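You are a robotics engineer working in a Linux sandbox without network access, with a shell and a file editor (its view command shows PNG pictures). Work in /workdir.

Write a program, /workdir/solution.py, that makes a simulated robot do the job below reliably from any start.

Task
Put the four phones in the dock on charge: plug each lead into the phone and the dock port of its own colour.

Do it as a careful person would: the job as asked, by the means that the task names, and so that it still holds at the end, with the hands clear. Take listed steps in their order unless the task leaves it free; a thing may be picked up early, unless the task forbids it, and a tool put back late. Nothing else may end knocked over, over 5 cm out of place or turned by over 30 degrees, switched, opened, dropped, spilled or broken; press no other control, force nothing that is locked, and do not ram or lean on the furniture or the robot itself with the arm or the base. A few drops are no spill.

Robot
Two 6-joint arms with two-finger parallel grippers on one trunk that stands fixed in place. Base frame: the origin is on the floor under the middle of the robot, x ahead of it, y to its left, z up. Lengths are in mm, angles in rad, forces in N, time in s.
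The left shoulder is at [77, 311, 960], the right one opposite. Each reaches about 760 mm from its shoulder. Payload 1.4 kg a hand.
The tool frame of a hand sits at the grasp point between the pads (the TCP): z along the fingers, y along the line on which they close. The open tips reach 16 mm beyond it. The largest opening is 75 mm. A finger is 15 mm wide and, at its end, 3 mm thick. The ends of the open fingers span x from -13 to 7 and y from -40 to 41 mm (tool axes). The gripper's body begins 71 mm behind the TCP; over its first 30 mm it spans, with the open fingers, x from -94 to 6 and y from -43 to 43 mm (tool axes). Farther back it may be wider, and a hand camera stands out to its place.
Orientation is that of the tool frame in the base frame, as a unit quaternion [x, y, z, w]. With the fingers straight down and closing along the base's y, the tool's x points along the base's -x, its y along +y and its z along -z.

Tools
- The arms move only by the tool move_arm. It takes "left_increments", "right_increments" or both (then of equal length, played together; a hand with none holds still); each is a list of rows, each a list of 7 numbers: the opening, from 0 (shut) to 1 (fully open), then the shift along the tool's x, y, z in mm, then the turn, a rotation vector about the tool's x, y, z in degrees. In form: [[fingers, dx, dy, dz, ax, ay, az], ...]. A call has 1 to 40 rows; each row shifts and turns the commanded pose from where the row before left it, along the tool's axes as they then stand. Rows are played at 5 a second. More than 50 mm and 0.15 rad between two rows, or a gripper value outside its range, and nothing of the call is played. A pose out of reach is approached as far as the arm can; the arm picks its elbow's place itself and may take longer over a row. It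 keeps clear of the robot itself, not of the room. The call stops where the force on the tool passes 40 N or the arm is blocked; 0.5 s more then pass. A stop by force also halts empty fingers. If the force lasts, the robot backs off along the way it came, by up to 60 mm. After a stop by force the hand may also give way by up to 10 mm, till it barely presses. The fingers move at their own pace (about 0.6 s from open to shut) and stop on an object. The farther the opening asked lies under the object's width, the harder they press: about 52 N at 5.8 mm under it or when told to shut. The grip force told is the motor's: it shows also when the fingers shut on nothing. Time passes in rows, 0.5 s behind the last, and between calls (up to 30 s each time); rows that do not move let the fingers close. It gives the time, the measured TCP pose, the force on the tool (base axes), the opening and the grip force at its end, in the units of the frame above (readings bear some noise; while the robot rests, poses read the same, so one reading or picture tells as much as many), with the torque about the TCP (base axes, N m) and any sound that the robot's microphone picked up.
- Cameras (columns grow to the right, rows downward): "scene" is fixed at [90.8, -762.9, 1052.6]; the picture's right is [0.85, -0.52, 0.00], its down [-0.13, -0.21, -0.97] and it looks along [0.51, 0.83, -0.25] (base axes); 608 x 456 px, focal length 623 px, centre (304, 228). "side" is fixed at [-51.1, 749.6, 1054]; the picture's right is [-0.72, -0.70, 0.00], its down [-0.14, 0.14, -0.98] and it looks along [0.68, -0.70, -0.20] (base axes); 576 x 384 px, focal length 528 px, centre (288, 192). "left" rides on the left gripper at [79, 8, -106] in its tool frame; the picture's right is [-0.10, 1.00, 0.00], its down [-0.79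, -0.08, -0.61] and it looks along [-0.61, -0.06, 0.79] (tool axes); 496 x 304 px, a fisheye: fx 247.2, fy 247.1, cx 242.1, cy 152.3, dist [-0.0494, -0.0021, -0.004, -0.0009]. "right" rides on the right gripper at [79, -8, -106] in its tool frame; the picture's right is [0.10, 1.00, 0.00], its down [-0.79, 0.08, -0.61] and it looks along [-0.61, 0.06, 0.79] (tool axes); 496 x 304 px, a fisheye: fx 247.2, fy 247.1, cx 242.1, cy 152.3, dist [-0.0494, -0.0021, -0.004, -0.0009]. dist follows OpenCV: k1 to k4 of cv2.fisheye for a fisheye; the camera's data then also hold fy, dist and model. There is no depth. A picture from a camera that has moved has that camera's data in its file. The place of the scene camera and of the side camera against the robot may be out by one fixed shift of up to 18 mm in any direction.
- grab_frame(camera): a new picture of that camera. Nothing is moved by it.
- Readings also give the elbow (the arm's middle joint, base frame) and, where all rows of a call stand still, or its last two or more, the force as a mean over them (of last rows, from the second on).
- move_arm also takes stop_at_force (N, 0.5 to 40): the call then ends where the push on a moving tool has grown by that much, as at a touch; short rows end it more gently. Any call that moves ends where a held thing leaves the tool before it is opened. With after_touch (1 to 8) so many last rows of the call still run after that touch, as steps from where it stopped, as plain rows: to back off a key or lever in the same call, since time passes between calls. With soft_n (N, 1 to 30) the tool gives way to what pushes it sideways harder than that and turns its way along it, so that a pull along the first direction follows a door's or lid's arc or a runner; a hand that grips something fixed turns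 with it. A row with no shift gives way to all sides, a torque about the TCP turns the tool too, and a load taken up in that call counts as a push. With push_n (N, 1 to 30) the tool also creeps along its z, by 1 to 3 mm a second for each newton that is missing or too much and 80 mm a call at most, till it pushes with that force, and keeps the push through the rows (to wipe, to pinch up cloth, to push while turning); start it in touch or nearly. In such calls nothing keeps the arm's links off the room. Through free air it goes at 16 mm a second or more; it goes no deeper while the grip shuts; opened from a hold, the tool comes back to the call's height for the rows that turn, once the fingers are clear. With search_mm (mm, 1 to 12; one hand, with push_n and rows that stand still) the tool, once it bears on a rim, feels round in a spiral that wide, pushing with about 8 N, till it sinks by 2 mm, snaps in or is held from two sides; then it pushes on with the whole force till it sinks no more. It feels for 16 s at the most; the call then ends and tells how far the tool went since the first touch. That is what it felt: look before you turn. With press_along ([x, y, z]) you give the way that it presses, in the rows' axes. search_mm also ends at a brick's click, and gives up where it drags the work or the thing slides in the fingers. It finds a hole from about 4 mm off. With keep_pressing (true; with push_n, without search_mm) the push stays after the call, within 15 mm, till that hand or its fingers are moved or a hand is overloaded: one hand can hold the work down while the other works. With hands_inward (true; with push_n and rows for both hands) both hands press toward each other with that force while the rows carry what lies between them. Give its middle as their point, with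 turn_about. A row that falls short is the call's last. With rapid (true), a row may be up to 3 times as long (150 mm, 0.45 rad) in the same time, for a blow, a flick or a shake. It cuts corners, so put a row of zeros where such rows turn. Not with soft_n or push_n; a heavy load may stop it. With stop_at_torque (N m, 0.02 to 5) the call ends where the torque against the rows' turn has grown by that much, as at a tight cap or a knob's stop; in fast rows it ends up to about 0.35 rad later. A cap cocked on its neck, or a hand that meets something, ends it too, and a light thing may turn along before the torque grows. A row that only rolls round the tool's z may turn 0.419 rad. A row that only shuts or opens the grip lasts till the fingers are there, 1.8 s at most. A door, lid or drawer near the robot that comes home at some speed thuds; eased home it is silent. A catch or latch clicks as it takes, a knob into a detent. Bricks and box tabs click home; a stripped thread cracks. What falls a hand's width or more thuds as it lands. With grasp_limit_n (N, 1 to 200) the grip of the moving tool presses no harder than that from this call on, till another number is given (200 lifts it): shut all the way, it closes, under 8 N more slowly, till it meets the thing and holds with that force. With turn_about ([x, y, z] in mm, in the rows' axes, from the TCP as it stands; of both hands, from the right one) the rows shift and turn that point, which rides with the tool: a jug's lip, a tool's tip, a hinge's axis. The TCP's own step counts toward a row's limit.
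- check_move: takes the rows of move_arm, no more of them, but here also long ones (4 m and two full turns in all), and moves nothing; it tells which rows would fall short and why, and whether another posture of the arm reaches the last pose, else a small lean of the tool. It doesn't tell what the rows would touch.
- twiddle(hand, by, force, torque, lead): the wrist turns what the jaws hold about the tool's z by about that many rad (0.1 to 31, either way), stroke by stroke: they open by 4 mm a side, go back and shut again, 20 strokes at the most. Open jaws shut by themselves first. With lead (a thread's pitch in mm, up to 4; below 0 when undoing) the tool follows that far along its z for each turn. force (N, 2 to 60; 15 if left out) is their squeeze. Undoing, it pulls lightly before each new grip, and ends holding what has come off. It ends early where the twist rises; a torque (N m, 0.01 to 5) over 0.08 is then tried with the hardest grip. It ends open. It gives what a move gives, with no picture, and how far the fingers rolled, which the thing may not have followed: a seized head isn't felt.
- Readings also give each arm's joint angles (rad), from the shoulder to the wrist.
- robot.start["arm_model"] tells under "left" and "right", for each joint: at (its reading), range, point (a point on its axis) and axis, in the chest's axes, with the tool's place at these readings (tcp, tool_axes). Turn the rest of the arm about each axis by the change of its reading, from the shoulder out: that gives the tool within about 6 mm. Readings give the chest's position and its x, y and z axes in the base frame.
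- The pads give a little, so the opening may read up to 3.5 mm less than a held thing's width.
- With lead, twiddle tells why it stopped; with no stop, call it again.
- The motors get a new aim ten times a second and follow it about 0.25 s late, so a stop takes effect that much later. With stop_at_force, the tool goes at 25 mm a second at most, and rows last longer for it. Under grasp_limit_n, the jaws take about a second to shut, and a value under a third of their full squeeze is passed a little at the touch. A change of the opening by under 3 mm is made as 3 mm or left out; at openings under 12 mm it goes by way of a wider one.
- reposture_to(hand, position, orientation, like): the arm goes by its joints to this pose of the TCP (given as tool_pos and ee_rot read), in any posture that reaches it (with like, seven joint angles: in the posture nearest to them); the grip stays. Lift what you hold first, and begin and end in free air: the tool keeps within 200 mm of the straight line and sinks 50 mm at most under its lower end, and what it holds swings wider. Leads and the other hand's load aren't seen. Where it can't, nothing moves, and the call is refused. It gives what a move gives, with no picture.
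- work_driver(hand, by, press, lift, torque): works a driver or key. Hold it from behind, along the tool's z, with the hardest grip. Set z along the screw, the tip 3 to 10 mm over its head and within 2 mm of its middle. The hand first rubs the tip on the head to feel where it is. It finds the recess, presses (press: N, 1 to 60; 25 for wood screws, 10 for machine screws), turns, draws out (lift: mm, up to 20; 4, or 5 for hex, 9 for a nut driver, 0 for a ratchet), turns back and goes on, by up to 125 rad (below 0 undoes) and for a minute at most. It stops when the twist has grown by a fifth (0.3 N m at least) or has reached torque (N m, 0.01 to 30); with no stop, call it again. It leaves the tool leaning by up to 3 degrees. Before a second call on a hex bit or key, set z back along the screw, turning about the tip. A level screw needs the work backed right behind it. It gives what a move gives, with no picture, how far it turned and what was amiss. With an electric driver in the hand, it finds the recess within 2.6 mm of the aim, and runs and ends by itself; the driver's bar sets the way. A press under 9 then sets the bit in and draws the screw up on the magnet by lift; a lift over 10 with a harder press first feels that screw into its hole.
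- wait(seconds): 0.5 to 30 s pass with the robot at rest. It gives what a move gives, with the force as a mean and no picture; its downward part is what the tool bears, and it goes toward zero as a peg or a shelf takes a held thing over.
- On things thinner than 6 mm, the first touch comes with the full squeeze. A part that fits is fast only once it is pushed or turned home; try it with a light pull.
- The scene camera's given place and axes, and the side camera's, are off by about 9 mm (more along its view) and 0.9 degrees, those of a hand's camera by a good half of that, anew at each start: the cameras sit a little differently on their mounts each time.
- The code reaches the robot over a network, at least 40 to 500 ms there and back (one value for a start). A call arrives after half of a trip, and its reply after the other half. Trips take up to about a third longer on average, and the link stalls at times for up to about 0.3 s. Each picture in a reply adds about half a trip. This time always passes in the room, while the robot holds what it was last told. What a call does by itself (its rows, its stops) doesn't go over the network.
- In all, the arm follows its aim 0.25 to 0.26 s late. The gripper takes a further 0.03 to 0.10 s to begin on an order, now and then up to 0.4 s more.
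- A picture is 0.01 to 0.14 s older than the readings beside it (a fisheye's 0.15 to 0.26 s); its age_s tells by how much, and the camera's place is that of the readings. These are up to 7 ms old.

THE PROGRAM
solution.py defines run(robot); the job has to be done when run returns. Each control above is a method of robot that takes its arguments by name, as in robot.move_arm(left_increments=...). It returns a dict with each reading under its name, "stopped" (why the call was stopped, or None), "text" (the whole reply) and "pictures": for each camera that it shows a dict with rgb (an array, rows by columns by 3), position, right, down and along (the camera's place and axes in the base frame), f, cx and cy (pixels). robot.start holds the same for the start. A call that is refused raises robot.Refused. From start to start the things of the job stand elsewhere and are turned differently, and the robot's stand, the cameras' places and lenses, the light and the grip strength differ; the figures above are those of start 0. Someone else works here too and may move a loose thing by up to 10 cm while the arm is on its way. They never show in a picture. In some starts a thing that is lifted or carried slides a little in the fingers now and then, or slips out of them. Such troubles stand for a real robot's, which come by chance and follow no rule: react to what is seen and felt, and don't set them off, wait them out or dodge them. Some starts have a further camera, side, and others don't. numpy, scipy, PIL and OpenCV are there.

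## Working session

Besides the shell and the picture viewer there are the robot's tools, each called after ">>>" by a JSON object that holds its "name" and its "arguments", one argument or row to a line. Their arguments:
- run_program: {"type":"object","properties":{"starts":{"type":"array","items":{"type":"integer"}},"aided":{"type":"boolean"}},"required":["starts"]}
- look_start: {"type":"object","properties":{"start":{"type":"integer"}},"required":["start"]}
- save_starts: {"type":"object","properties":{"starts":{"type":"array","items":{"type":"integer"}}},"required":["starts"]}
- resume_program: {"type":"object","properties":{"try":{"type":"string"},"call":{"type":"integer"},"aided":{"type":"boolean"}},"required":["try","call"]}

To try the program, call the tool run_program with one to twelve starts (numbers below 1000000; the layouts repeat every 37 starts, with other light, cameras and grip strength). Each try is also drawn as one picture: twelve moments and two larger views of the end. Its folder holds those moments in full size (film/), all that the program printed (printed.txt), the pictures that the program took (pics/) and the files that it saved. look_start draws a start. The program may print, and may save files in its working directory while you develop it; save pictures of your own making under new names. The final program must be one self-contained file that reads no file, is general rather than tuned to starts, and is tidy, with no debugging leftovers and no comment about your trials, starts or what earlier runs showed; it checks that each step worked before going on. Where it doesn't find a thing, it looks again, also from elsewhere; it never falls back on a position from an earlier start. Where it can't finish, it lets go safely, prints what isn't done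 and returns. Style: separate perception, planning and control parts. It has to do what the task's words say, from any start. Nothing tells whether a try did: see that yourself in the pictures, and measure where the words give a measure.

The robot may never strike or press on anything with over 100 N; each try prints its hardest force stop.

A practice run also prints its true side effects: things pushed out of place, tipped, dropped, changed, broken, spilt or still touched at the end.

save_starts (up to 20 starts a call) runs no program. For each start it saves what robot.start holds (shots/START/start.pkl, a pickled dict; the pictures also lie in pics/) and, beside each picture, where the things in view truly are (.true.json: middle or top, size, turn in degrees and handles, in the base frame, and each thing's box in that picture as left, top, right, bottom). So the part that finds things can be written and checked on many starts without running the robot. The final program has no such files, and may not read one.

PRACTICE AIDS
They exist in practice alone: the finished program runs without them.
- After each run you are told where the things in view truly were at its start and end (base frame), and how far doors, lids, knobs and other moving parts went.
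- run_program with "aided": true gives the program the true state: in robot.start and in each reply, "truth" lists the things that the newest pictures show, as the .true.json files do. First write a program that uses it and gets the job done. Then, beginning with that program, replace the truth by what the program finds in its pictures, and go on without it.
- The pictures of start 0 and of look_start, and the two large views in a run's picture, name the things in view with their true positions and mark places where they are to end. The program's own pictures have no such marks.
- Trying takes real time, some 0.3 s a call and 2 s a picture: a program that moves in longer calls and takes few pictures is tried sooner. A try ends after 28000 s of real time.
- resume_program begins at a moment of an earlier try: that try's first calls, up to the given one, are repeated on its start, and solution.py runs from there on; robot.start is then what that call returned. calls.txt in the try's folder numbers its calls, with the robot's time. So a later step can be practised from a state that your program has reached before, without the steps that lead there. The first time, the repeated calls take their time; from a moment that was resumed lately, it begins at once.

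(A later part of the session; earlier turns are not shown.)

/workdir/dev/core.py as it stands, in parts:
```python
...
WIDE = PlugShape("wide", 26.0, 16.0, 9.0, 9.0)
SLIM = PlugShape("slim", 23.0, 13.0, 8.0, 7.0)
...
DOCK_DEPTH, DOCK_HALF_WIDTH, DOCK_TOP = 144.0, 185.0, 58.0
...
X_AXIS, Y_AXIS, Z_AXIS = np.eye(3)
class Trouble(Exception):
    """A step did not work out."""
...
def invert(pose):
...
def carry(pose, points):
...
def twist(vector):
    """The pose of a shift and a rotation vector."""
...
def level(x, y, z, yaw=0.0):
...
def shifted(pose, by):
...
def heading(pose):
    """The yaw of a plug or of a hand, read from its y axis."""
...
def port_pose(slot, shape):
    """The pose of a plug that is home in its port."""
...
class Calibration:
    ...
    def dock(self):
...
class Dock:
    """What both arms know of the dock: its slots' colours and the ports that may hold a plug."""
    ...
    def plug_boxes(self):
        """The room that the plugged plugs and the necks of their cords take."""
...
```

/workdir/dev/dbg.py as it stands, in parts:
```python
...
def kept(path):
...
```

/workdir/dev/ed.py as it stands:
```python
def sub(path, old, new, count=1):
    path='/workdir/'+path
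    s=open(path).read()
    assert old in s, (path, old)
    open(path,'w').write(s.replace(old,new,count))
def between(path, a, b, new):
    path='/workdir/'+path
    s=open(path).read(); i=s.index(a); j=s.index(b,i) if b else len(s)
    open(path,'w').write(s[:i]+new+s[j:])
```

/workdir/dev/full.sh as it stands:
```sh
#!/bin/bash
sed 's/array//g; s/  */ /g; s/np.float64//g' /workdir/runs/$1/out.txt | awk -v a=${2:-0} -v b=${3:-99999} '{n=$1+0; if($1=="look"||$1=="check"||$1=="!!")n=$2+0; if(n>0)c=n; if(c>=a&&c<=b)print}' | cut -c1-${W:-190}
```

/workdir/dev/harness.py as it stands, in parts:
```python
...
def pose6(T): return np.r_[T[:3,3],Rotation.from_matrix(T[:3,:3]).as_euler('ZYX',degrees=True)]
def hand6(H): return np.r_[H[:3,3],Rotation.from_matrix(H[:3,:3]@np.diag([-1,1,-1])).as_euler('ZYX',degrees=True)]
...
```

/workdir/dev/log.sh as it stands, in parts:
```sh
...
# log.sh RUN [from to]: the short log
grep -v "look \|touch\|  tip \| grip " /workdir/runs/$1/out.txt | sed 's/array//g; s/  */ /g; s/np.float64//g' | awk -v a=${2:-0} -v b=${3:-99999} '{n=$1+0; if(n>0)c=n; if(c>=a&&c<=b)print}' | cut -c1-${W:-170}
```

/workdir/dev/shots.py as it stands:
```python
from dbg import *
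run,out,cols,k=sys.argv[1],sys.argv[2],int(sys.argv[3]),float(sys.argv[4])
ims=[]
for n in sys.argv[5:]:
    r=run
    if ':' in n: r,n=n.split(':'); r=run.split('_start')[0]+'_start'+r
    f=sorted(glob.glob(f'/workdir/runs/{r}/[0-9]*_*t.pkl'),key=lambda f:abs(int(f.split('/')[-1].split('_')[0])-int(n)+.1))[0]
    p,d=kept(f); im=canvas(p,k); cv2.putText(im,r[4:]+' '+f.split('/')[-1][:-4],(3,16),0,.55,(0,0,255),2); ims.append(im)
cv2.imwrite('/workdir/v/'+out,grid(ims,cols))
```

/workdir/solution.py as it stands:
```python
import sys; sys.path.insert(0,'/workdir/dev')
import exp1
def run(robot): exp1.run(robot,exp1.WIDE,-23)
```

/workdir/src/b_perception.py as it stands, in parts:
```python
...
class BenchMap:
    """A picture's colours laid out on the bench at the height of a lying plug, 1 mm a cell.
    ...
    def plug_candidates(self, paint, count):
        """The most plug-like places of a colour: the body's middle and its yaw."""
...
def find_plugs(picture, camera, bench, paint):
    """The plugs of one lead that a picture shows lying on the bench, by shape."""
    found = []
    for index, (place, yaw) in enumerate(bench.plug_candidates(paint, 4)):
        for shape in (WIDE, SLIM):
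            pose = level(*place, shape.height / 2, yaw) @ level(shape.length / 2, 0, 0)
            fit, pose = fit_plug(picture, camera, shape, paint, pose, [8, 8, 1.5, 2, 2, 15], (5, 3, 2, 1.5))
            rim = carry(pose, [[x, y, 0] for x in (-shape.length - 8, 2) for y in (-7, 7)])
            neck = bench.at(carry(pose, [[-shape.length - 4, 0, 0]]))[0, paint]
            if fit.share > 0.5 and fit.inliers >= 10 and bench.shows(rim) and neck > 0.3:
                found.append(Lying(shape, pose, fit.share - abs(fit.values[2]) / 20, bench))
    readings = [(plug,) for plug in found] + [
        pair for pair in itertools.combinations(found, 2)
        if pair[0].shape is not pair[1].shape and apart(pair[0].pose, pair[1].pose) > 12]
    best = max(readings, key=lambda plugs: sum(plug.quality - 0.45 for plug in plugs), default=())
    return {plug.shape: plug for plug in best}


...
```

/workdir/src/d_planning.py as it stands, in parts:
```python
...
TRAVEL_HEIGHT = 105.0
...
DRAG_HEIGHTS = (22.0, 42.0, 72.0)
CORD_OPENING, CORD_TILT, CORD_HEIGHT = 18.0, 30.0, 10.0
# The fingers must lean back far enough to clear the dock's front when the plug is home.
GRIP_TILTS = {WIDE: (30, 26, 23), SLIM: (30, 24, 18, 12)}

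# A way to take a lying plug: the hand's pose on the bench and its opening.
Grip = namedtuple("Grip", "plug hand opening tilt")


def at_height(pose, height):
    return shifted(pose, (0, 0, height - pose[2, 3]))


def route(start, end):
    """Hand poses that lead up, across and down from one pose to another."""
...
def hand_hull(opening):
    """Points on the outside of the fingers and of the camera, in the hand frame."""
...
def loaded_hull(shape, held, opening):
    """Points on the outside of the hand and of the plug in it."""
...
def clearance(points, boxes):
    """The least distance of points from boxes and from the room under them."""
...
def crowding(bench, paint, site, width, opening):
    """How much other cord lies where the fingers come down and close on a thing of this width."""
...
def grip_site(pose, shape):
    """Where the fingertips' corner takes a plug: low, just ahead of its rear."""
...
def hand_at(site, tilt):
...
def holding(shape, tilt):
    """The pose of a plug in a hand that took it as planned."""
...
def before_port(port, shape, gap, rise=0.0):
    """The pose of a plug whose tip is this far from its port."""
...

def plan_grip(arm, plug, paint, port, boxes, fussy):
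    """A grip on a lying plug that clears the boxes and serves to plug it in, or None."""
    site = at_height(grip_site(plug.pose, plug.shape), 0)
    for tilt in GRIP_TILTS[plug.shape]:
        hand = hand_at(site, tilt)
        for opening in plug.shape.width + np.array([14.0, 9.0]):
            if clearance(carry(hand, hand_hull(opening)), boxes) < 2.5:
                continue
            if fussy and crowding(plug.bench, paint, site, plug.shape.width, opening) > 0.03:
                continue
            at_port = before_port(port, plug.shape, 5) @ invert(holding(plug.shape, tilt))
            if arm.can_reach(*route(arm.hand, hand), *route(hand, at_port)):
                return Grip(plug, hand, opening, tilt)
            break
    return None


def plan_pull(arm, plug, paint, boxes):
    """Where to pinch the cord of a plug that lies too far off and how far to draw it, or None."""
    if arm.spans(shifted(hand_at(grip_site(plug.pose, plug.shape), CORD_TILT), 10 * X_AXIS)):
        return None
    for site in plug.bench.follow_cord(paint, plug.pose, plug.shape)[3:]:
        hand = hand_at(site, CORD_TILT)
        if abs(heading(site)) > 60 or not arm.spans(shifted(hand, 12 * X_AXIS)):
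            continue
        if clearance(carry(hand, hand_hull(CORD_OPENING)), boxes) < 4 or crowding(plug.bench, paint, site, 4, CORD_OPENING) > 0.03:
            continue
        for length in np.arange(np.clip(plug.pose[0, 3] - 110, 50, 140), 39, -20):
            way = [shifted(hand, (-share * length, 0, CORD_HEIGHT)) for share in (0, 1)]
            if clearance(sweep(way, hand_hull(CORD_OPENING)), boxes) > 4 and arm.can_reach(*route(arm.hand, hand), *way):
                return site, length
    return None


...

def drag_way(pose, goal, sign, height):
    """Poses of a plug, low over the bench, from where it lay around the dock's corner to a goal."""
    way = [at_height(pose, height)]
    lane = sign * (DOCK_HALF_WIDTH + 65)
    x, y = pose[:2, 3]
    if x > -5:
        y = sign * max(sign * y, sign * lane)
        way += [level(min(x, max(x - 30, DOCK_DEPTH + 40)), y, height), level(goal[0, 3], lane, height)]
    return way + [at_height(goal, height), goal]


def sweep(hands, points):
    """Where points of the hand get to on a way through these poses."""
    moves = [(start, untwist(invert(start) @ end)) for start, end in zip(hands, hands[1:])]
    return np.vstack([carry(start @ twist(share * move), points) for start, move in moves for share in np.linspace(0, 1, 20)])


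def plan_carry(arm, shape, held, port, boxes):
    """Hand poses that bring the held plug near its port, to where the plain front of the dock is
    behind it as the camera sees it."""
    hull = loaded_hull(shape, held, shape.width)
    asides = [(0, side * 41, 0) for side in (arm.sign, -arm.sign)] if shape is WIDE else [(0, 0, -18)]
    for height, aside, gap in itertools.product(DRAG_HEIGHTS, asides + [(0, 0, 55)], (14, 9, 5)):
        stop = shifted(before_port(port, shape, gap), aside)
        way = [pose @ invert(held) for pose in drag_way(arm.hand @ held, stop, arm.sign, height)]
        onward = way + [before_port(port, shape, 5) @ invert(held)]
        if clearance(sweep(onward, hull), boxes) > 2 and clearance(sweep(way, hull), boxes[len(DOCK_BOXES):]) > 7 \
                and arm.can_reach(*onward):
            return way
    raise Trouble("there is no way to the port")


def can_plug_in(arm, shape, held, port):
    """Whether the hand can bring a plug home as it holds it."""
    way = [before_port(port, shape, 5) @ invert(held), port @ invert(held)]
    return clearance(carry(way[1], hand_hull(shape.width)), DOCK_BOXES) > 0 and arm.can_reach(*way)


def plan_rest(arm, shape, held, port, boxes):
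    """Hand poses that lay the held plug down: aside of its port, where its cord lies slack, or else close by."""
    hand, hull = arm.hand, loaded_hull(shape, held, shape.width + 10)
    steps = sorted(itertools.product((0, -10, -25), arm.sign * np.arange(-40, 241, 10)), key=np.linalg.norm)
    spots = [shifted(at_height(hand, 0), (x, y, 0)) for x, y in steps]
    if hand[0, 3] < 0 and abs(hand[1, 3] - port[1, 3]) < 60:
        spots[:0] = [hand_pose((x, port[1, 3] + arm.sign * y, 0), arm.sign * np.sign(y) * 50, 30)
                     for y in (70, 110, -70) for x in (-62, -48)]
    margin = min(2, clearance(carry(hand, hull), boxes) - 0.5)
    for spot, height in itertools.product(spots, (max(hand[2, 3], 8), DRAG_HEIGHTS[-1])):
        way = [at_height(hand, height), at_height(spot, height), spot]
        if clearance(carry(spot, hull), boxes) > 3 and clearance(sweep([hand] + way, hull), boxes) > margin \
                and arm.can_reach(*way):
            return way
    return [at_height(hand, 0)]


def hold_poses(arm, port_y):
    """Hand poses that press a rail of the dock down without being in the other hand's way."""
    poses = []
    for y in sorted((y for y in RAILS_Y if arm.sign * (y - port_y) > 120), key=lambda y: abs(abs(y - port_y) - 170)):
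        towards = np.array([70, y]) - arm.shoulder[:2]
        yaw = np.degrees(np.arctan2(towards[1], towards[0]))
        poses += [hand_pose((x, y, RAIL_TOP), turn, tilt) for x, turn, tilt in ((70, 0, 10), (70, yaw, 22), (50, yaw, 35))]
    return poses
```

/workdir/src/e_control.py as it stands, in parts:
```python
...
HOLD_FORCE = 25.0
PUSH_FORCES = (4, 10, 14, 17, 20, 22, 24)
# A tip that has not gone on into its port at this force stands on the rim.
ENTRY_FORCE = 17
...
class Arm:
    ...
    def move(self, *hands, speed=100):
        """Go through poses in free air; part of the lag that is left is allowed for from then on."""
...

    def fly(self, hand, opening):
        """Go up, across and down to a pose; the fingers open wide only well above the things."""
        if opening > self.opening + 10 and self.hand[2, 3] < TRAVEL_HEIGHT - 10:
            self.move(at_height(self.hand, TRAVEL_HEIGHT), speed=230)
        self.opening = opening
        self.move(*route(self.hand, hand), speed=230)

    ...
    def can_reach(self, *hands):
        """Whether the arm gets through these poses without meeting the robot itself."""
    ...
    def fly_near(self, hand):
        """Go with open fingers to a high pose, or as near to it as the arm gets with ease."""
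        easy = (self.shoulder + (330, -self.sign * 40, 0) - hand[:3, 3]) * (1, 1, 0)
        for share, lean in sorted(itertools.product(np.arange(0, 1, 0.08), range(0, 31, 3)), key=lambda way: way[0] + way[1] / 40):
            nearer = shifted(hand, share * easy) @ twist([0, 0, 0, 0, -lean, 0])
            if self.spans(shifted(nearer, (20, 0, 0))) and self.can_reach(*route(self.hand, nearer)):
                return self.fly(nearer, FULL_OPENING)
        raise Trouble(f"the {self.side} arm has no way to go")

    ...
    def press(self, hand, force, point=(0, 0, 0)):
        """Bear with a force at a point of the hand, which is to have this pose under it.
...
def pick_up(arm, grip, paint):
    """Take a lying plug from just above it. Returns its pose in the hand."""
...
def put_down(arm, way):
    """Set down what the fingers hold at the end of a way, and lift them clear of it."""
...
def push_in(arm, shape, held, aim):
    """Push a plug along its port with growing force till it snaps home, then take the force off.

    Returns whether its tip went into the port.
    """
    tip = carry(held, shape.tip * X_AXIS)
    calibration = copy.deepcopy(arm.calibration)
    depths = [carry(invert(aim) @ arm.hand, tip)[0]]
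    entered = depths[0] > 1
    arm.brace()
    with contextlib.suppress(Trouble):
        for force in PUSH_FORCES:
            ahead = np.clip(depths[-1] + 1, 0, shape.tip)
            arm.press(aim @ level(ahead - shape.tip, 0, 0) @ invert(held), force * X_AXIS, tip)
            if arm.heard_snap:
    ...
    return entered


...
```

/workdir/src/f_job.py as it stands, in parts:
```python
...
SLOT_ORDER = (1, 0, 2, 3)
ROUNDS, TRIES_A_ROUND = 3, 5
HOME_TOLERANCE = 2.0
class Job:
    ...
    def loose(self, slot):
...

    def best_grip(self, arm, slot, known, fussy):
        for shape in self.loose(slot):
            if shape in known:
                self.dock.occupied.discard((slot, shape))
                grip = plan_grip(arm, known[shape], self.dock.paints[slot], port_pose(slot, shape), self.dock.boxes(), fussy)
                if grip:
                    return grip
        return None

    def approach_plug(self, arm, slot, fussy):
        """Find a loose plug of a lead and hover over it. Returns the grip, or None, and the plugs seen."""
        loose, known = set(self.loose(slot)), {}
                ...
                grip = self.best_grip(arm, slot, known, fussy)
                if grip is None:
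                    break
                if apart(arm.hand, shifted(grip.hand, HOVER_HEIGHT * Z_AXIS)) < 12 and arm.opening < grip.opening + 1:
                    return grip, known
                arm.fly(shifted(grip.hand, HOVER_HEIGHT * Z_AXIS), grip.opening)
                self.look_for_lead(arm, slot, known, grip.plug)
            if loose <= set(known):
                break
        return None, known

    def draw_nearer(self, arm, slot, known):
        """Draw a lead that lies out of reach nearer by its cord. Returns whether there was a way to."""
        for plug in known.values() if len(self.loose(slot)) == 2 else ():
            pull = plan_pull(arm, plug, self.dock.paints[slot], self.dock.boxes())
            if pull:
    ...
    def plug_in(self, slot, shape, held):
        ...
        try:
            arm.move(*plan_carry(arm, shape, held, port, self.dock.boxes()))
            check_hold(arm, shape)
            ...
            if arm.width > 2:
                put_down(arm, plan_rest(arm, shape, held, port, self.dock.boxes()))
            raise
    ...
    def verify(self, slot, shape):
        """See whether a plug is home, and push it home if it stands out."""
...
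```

```bash
cd /workdir; for s in 1 3 5 17 29 32; do echo "-- $s"; grep "EXP" runs/022_start$s/out.txt | sed 's/EXP//'; done; dev/full.sh 022_start29 40 72 | cut -c1-230; cd dev; python - <<'EOF'
import re,subprocess
args=[]
for s in (1,5,17,32):
    L=open(f'/workdir/runs/022_start{s}/out.txt').read().split('\n')
    for i,l in enumerate(L):
        if l.startswith('EXP'):
            n=int([m for m in L[i:] if 'touch' in m][0].split()[0])
            import glob
            ks=sorted(int(f.split('/')[-1].split('_')[0]) for f in glob.glob(f'/workdir/runs/022_start{s}/*t.pkl'))
            ks=[k for k in ks if k<n]
            args+= [f'{s}:{k}' for k in (ks[-5],ks[-3],ks[-1])]
subprocess.run(['python','shots.py','022_start1','a.png','6','0.62']+args)
EOF
```

```text
-- 1
 1 lead wide x -23 from [139. 224.] [(-28, 157, 56, 90), (-42, 139, 59, 90), (-57, 109, 65, 90), (-68, 84, 69, 90), (-49, 101, 67, 90)]
 2 lead wide x -23 from [  78. -272.] [(79, -272, -27, 90), (28, -233, -59, 90), (6, -207, -68, 90), (3, -205, -74, 90), (3, -205, -74, 90)]
-- 3
 1 lead wide x -23 from [114. 216.] [(-31, 164, 50, 90), (-49, 142, 54, 90), (-63, 117, 59, 90), (-72, 94, 65, 90), (-57, 106, 69, 90)]
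 2 lead slim x -23 from [ 136. -217.] [(-26, -146, -50, 90), (-37, -134, -53, 90), (-52, -110, -59, 90), (-58, -101, -58, 90), (-56, -99, -69, 90)]
-- 5
 1 lead wide x -23 from [142. 213.] [(6, 205, 69, 90), (6, 205, 69, 90), (6, 205, 70, 90), (6, 205, 71, 90), (5, 205, 74, 90)]
 2 lead wide x -23 from [ 218. -244.] [(16, -269, -20, 87), (12, -269, -36, 88), (3, -259, -53, 87), (3, -259, -53, 87), (5, -256, -41, 87)]
-- 17
 1 lead wide x -23 from [159. 242.] [(7, 205, 67, 90), (7, 205, 67, 90), (7, 205, 67, 90), (7, 205, 67, 90), (7, 205, 67, 90)]
 2 lead wide x -23 from [ 103. -281.] [(-6, -269, -32, 90), (-25, -246, -42, 90), (-41, -218, -50, 90), (-53, -195, -54, 90), (-55, -191, -45, 90)]
-- 29
-- 32
 1 lead wide x -23 from [167. 207.] [(7, 208, 71, 90), (6, 205, 71, 90), (6, 205, 71, 90), (6, 205, 71, 90), (5, 205, 74, 90)]
 2 lead wide x -23 from [  47. -294.] [(-2, -264, -28, 90), (-20, -243, -40, 90), (-36, -217, -48, 90), (-49, -191, -52, 90), (-50, -188, -43, 90)]
40 located right [340.3 53. 720.5 -3.3 -0.1 0.2 0.1 1.4 0.2 -2.1] [-4.4 -3.6 4.9]
 45 plugs purple [('wide', ([169., 268., 4., 6.]), 0.87), ('slim', ([174., 225., 4., 3.]), 0.75)]
 check 46 left hand would fall short: row 5 (row 5: the arm would meet the robot's body; short by 52.0 mm and 0.0 rad; no clear posture reaches the last pose from here; i
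 47 grip wide (26, (30.0))
 look 49 left [148. 264. 27. 5. -26. -0.] [0. 0. 0. 0. 0. 0.] None
 49 plugs purple [('wide', ([175., 264., 4., 7.]), 0.53), ('slim', ([176., 222., 4., 7.]), 0.93)]
 check 50 left hand would fall short: row 4 (row 4: the arm would meet the robot's body; short by 52.0 mm and 0.0 rad; no clear posture reaches the last pose from here; i
 51 grip wide (26, (30.0))
 56 touch [150.6 261.5 1. 6.8 -25.7 0.4] aim [150.6 260.9] [-3.8 -0.4 8.9]
 look 57 left [151. 262. 1. 7. -26. 0.] [0. 0. 0. 0. 0. 0.] None
 63 touch [148.1 261.4 2. 5.7 -26.2 0. ] aim [147.6 261.3] [ 2.6 -0.6 2.1]
 look 64 left [148. 261. 2. 6. -26. 0.] [0. 0. 0. 0. 0. 0.] None
 check 66 left hand would fall short: row 4, 5, 6 (row 4: the arm would meet the robot's body; short by 34.0 mm and 0.0 rad; no clear posture reaches the last pose from h
 !! 67 None ["left hand out of reach, approached as far as the arm can: row 35 (row 35: the arm would meet the robot's body; short by 5.0 mm and 0.0 rad)"]
Traceback (most recent call last):
 File "/workdir/dev/exp1.py", line 27, in run
 arm.move(*way); note()
 ~~~~~~~~^^^^^^
 File "/workdir/dev/core.py", line 972, in move
 self.play([self.reading_for(hand) for hand in hands], speed, rest=4)
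 ~~~~~~~~~^^^^^^^^^^^^^^^^^^^^^^^^^^^^^^^^^^^^^^^^^^^^^^^^^^^^^^^^^^^
 File "/workdir/dev/core.py", line 966, in play
 raise Trouble(f"the {self.side} arm was held up")
core.Trouble: the left arm was held up

 check 68 left hand would fall short: row 1 (row 1: the arm would meet the robot's body; short by 79.0 mm and 0.0 rad; another posture of the arm reaches the last pose)
 check 69 left hand would fall short: row 1 (row 1: the arm would meet the robot's body; short by 79.0 mm and 0.0 rad; another posture of the arm reaches the last pose)
 check 70 left hand would fall short: row 1 (row 1: the arm would meet the robot's body; short by 79.0 mm and 0.0 rad; another posture of the arm reaches the last pose)
 check 71 left hand would fall short: row 1 (row 1: the arm would meet the robot's body; short by 79.0 mm and 0.0 rad; another posture of the arm reaches the last pose)
 check 72 left hand would fall short: row 1 (row 1: the arm would meet the robot's body; short by 79.0 mm and 0.0 rad; another posture of the arm reaches the last pose)
```

View /workdir/v/a.png

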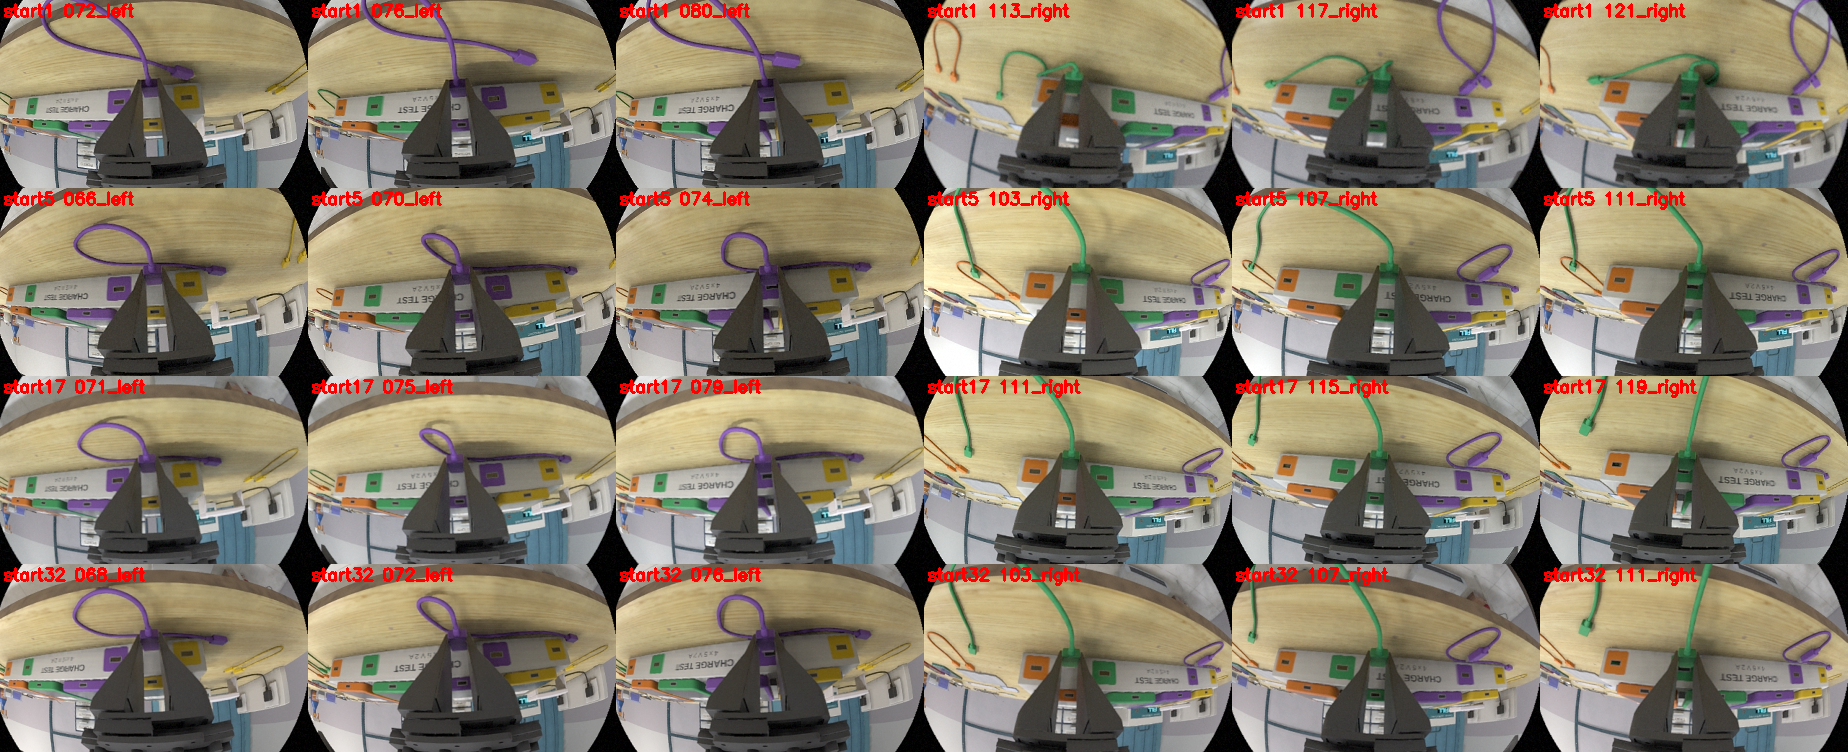

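```bash
cd /workdir/dev; python - <<'EOF'
from ed import *
p='src/d_planning.py'
between(p,'# The fingers must lean back','def at_height','''# The fingers must lean back far enough to clear the dock's front when the plug is home.
GRIP_TILTS = {WIDE: (30, 26, 23), SLIM: (30, 24, 18, 12)}
# More upright grips fit into tighter places, but serve only to lay the plug elsewhere.
SHIFT_TILTS = (15, 6, -3, -12)

# A way to take a lying plug: the hand's pose on the bench, its opening and its tilt.
Grip = namedtuple("Grip", "plug hand opening tilt")


''')
between(p,'def plan_grip','def plan_pull','''def plan_grip(arm, plug, paint, port, fussy):
    """A grip on a lying plug that serves to plug it into port or, without a port, to shift it. None if there is none."""
    site = at_height(grip_site(plug.pose, plug.shape), 0)
    for tilt in SHIFT_TILTS if port is None else GRIP_TILTS[plug.shape]:
        hand = hand_at(site, tilt)
        onward = [] if port is None else route(hand, before_port(port, plug.shape, 5) @ invert(holding(plug.shape, tilt)))
        for opening in plug.shape.width + np.array([14.0, 9.0]):
            if clearance(carry(hand, hand_hull(opening)), arm.dock.boxes()) < 2.5:
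                continue
            if fussy and crowding(plug.bench, paint, site, plug.shape.width, opening) > 0.03:
                continue
            if arm.can_reach(*route(arm.hand, hand), *onward):
                return Grip(plug, hand, opening, tilt)
            break
    return None


''')
sub(p,'def plan_pull(arm, plug, paint, boxes):','def plan_pull(arm, plug, paint):')
sub(p,'''        return None
    for site in plug.bench''','''        return None
    boxes = arm.dock.boxes()
    for site in plug.bench''')
between(p,'def drag_way','def sweep','''def drag_way(pose, goal, sign, height, yaw):
    """Poses of a plug, low over the bench, from where it lay around the dock's corner to a goal."""
    way = [at_height(pose, height)]
    lane = sign * (DOCK_HALF_WIDTH + 65)
    x, y = pose[:2, 3]
    if x > -5:
        y = sign * max(sign * y, sign * lane)
        way += [level(min(x, max(x - 30, DOCK_DEPTH + 40)), y, height, yaw), level(goal[0, 3], lane, height, yaw / 2)]
    return way + [at_height(goal, height), goal]


''')
between(p,'def plan_carry','def can_plug_in','''def plan_carry(arm, shape, held, port):
    """Hand poses that bring the held plug near its port, to where the plain front of the dock is
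    behind it as the camera sees it."""
    hull, plug = loaded_hull(shape, held, shape.width), arm.hand @ held
    asides = [(0, side * 41, 0) for side in (arm.sign, -arm.sign)] if shape is WIDE else [(0, 0, -18)]
    yaws = (np.clip(heading(plug), -30, 30), 0)
    for aside, height, gap, yaw in itertools.product(asides + [(0, 0, 55)], DRAG_HEIGHTS, (14, 9, 5), yaws):
        stop = shifted(before_port(port, shape, gap), aside)
        way = [pose @ invert(held) for pose in drag_way(plug, stop, arm.sign, height, yaw)]
        onward = way + [before_port(port, shape, 5) @ invert(held)]
        if clearance(sweep(onward, hull), arm.dock.boxes()) > 2 and clearance(sweep(way, hull), arm.dock.plug_boxes()) > 7 \\
                and arm.can_reach(*onward):
            return way
    raise Trouble("there is no way to the port")


''')
between(p,'def plan_rest','def hold_poses','''def plan_rest(arm, shape, held, port):
    """Hand poses that lay the held plug down where it is easy to take again: aside of its port, so that
    its cord lies slack, or else close by."""
    hand, boxes, hull = arm.hand, arm.dock.boxes(), loaded_hull(shape, held, shape.width + 10)
    steps = sorted(itertools.product((0, -15, -30), arm.sign * np.arange(-45, 241, 15)), key=np.linalg.norm)
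    spots = [shifted(at_height(hand @ held, shape.height / 2), (x, y, 0)) for x, y in steps]
    if hand[0, 3] < 20 and abs(hand[1, 3]) < DOCK_HALF_WIDTH + 60:
        spots[:0] = [level(x, port[1, 3] + arm.sign * y, shape.height / 2, arm.sign * np.sign(y) * yaw)
                     for y in (90, 120, 150, -90) for x in (-50, -65, -38) for yaw in (55, 70)]
    margin = min(2, clearance(carry(hand, hull), boxes) - 0.5)
    for spot, height in itertools.product(spots, (max(hand[2, 3], 12), DRAG_HEIGHTS[-1])):
        end, again = at_height(spot @ invert(held), 0), spot @ invert(holding(shape, GRIP_TILTS[shape][1]))
        way = [at_height(pose, height) for pose in (hand, shifted(hand, min(0, end[0, 3] - hand[0, 3]) * X_AXIS), end)] + [end]
        if clearance(carry(again, hand_hull(shape.width + 14)), boxes) > 8 and clearance(carry(end, hull), boxes) > 3 \\
                and clearance(sweep([hand] + way, hull), boxes) > margin and arm.can_reach(*way, again):
            return way
    return [at_height(hand, 0)]


''')
p='src/e_control.py'
sub(p,'''PUSH_FORCES = (4, 10, 14, 17, 20, 22, 24)
''','''# Force and pitch of the pushes on a plug, one after another; the last ones rock a plug that jams.
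PUSHES = ((4, 0), (10, 0), (14, 0), (17, 0), (20, 0), (22, 0), (20, 4), (20, -4), (22, 8), (22, -8), (24, 0))
''')
sub(p,'for force in PUSH_FORCES:','for force, pitch in PUSHES:')
sub(p,'arm.press(aim @ level(ahead - shape.tip, 0, 0) @ invert(held), force * X_AXIS, tip)','arm.press(aim @ twist([0, 0, 0, 0, pitch, 0]) @ level(ahead - shape.tip, 0, 0) @ invert(held), force * X_AXIS, tip)')
sub(p,'''    def fly(self, hand, opening):
        """Go up, across and down to a pose; the fingers open wide only well above the things."""
        if opening > self.opening + 10 and self.hand[2, 3] < TRAVEL_HEIGHT - 10:
            self.move(at_height(self.hand, TRAVEL_HEIGHT), speed=230)
''','''    def rise(self):
        """Lift a low hand straight up, leaning it otherwise on the way if the arm needs that."""
        if self.hand[2, 3] < TRAVEL_HEIGHT - 10:
            tops = [at_height(self.hand, TRAVEL_HEIGHT) @ twist([0, 0, 0, 0, turn, 0]) for turn in (0, 10, -10, 20, -20)]
            self.move(next((top for top in tops if self.can_reach(top)), tops[0]), speed=230)

    def fly(self, hand, opening):
        """Go up, across and down to a pose; the fingers open wide only well above the things."""
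        if opening > self.opening + 10:
            self.rise()
''')
sub(p,'''        easy = (self.shoulder''','''        self.rise()
        easy = (self.shoulder''')
p='src/f_job.py'
between(p,'    def best_grip','    def approach_plug','''    def best_grip(self, arm, slot, known, fussy):
        """The plug next to the dock goes first: the other then trails clear of the dock's corner."""
        plugs = sorted((known[shape] for shape in self.loose(slot) if shape in known), key=lambda plug: abs(plug.pose[1, 3]))
        self.dock.occupied -= {(slot, plug.shape) for plug in plugs}
        ways = [(plug, port_pose(slot, plug.shape)) for plug in plugs]
        if len(plugs) == len(self.loose(slot)):
            ways += [(plug, None) for plug in plugs]
        return next(filter(None, (plan_grip(arm, plug, self.dock.paints[slot], port, fussy) for plug, port in ways)), None)

''')
sub(p,'plan_pull(arm, plug, self.dock.paints[slot], self.dock.boxes())','plan_pull(arm, plug, self.dock.paints[slot])')
sub(p,'plan_carry(arm, shape, held, port, self.dock.boxes())','plan_carry(arm, shape, held, port)')
sub(p,'plan_rest(arm, shape, held, port, self.dock.boxes())','plan_rest(arm, shape, held, port)')
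sub(p,'''                if grip:
                    self.plug_in(slot, grip.plug.shape, pick_up(arm, grip, self.dock.paints[slot]))
                    self.verify(slot, grip.plug.shape)
                elif not self.draw_nearer(arm, slot, known):
                    return
''','''                if grip is None:
                    if self.draw_nearer(arm, slot, known):
                        continue
                    return
                shape, held = grip.plug.shape, pick_up(arm, grip, self.dock.paints[slot])
                if grip.tilt in GRIP_TILTS[shape]:
                    self.plug_in(slot, shape, held)
                    self.verify(slot, shape)
                else:
                    put_down(arm, plan_rest(arm, shape, held, port_pose(slot, shape)))
''')
sub(p,'ROUNDS, TRIES_A_ROUND = 3, 5','ROUNDS, TRIES_A_ROUND = 3, 6')
sub('src/b_perception.py','for x in (-shape.length - 8, 2) for y in (-7, 7)])','for x in (-shape.length - 3, 2) for y in (-5, 5)])')
EOF
bash build.sh; cat > x1.py <<'EOF'
# x1.py RUN slot calls...: lying plugs found in kept pictures
from dbg import *
from harness import pose6,hand6
run,slot=sys.argv[1],int(sys.argv[2]); lo,hi=map(int,sys.argv[3:5])
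for f in sorted(glob.glob(f'/workdir/runs/{run}/[0-9]*t.pkl')):
    n=int(f.split('/')[-1].split('_')[0])
    if not lo<=n<=hi: continue
    p,d=kept(f); cam=d['hand']@d['mount']; dock=Dock(); dock.occupied={(s,WIDE if h=='wide' else SLIM) for s,h in d['occupied']}
    b=BenchMap(p,cam,dock.boxes(),cam[:3,3]+100*X_AXIS,220); paint=d['paints'][slot]
    print(n,hand6(d['hand']).round(0),[(c.round(0),y) for c,y in b.plug_candidates(paint,4)],{s.name:(pose6(l.pose)[:4].round(0),round(l.quality,2)) for s,l in find_plugs(p,cam,b,paint).items()})
EOF
python x1.py 020_start1 2 336 357 | sed 's/array//g;s/np.float64//g'; python x1.py 020_start5 1 99 125 | sed 's/array//g;s/np.float64//g'; python shots.py 020_start1 a.png 3 1.1 338 341 344 347 5:100 5:105
```

```text
338 [ -85. -279.  138.    0.   15.    0.] [(([   8., -208.]), (112.5))] {}
341 [ -79. -298.  140.   -0.   15.    1.] [] {}
344 [ -99. -307.  168.   -0.   15.    0.] [] {}
347 [ -10. -295.  151.    0.    1.    1.] [(([   7., -209.]), (-67.5))] {'slim': (([  12., -218.,    3.,  -67.]), (0.75))}
350 [  42. -261.  151.    0.  -10.    0.] [(([   8., -208.]), (-67.5))] {'slim': (([  12., -217.,    3.,  -68.]), (0.74))}
353 [  42. -334.  150.   -0.  -10.    0.] [(([   8., -207.]), (-67.5))] {'slim': (([  11., -217.,    3.,  -73.]), (0.66))}
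356 [ -62. -350.  168.   -0.    9.   -0.] [(([   7., -210.]), (-67.5))] {'slim': (([  12., -218.,    4.,  -60.]), (0.73))}
100 [-53. 173. 140.   0.  14.   0.] [(([  4., 207.]), (75.0))] {'slim': (([  6., 217.,   4.,  76.]), (1.0))}
105 [-52. 214. 140.   0.  15.   0.] [(([  4., 207.]), (75.0))] {'slim': (([  6., 217.,   4.,  76.]), (0.99))}
112 [-30. 100. 151.  -0.  -5.  -0.] [(([  4., 208.]), (75.0))] {'wide': (([ 10., 220.,   5.,  62.]), (0.56))}
118 [-50. 165. 139.  -0.  14.   0.] [(([  4., 207.]), (75.0))] {'slim': (([  6., 217.,   4.,  77.]), (1.0))}
124 [-51. 210. 139.   0.  15.  -0.] [(([  4., 207.]), (75.0))] {'slim': (([  6., 217.,   4.,  75.]), (0.99))}
```

View /workdir/v/a.png

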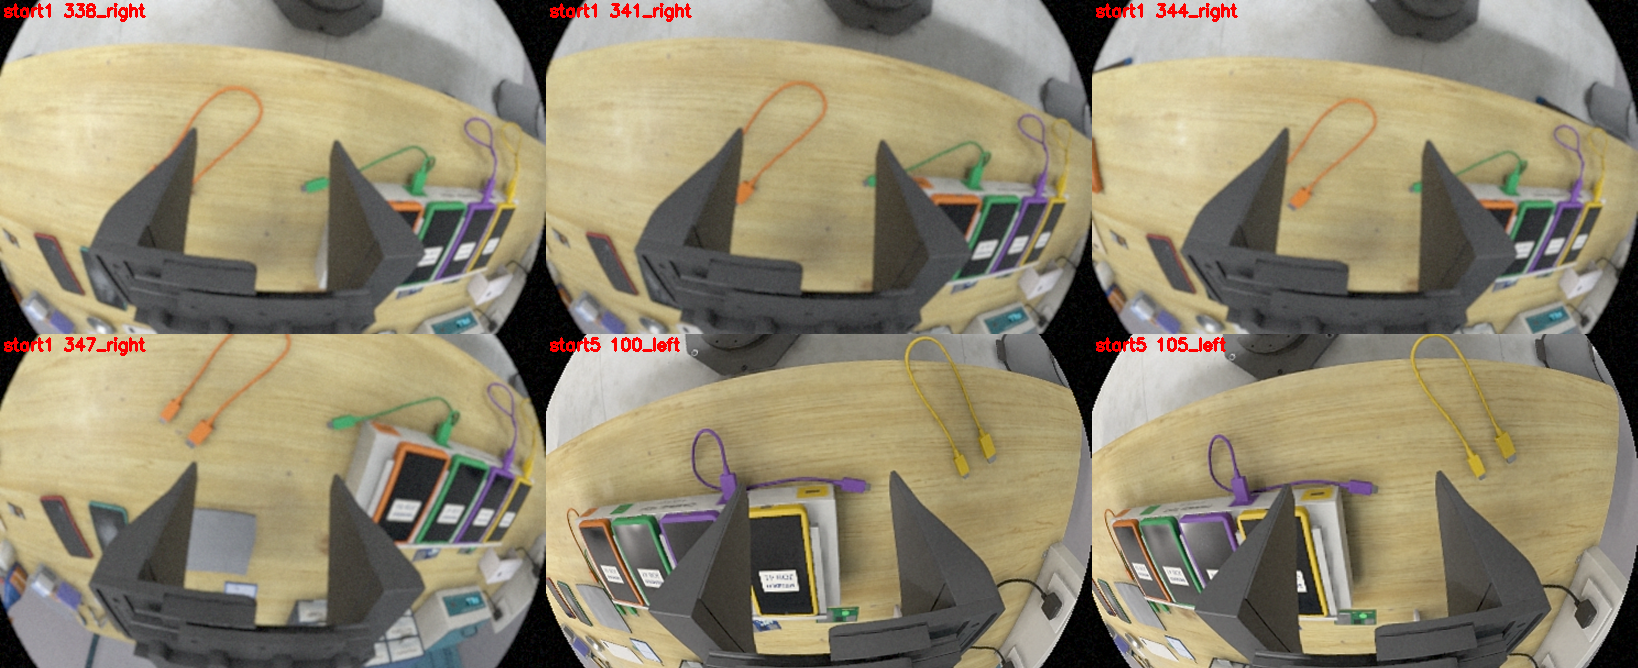

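```bash
cd /workdir; cp dev/stub_main.py solution.py; cat solution.py; wc -l src/*; ls runs | tail -20
```

```text
import sys; sys.path.insert(0,'/workdir/dev')
from harness import *
def run(robot):
    robot=Spy(robot); instrument()
    try: core.run(robot)
    except Exception: P(traceback.format_exc())
    P('time',time.time()-robot.t0)
  129 src/a_head.py
  433 src/b_perception.py
  132 src/c_model.py
  199 src/d_planning.py
  401 src/e_control.py
  209 src/f_job.py
 1503 total
014_start5
014_start6
015_start0
016_start4
017_start10
018_start1
018_start10
018_start3
019_start1
020_start1
020_start10
020_start3
020_start5
021_start5
022_start1
022_start17
022_start29
022_start3
022_start32
022_start5
```

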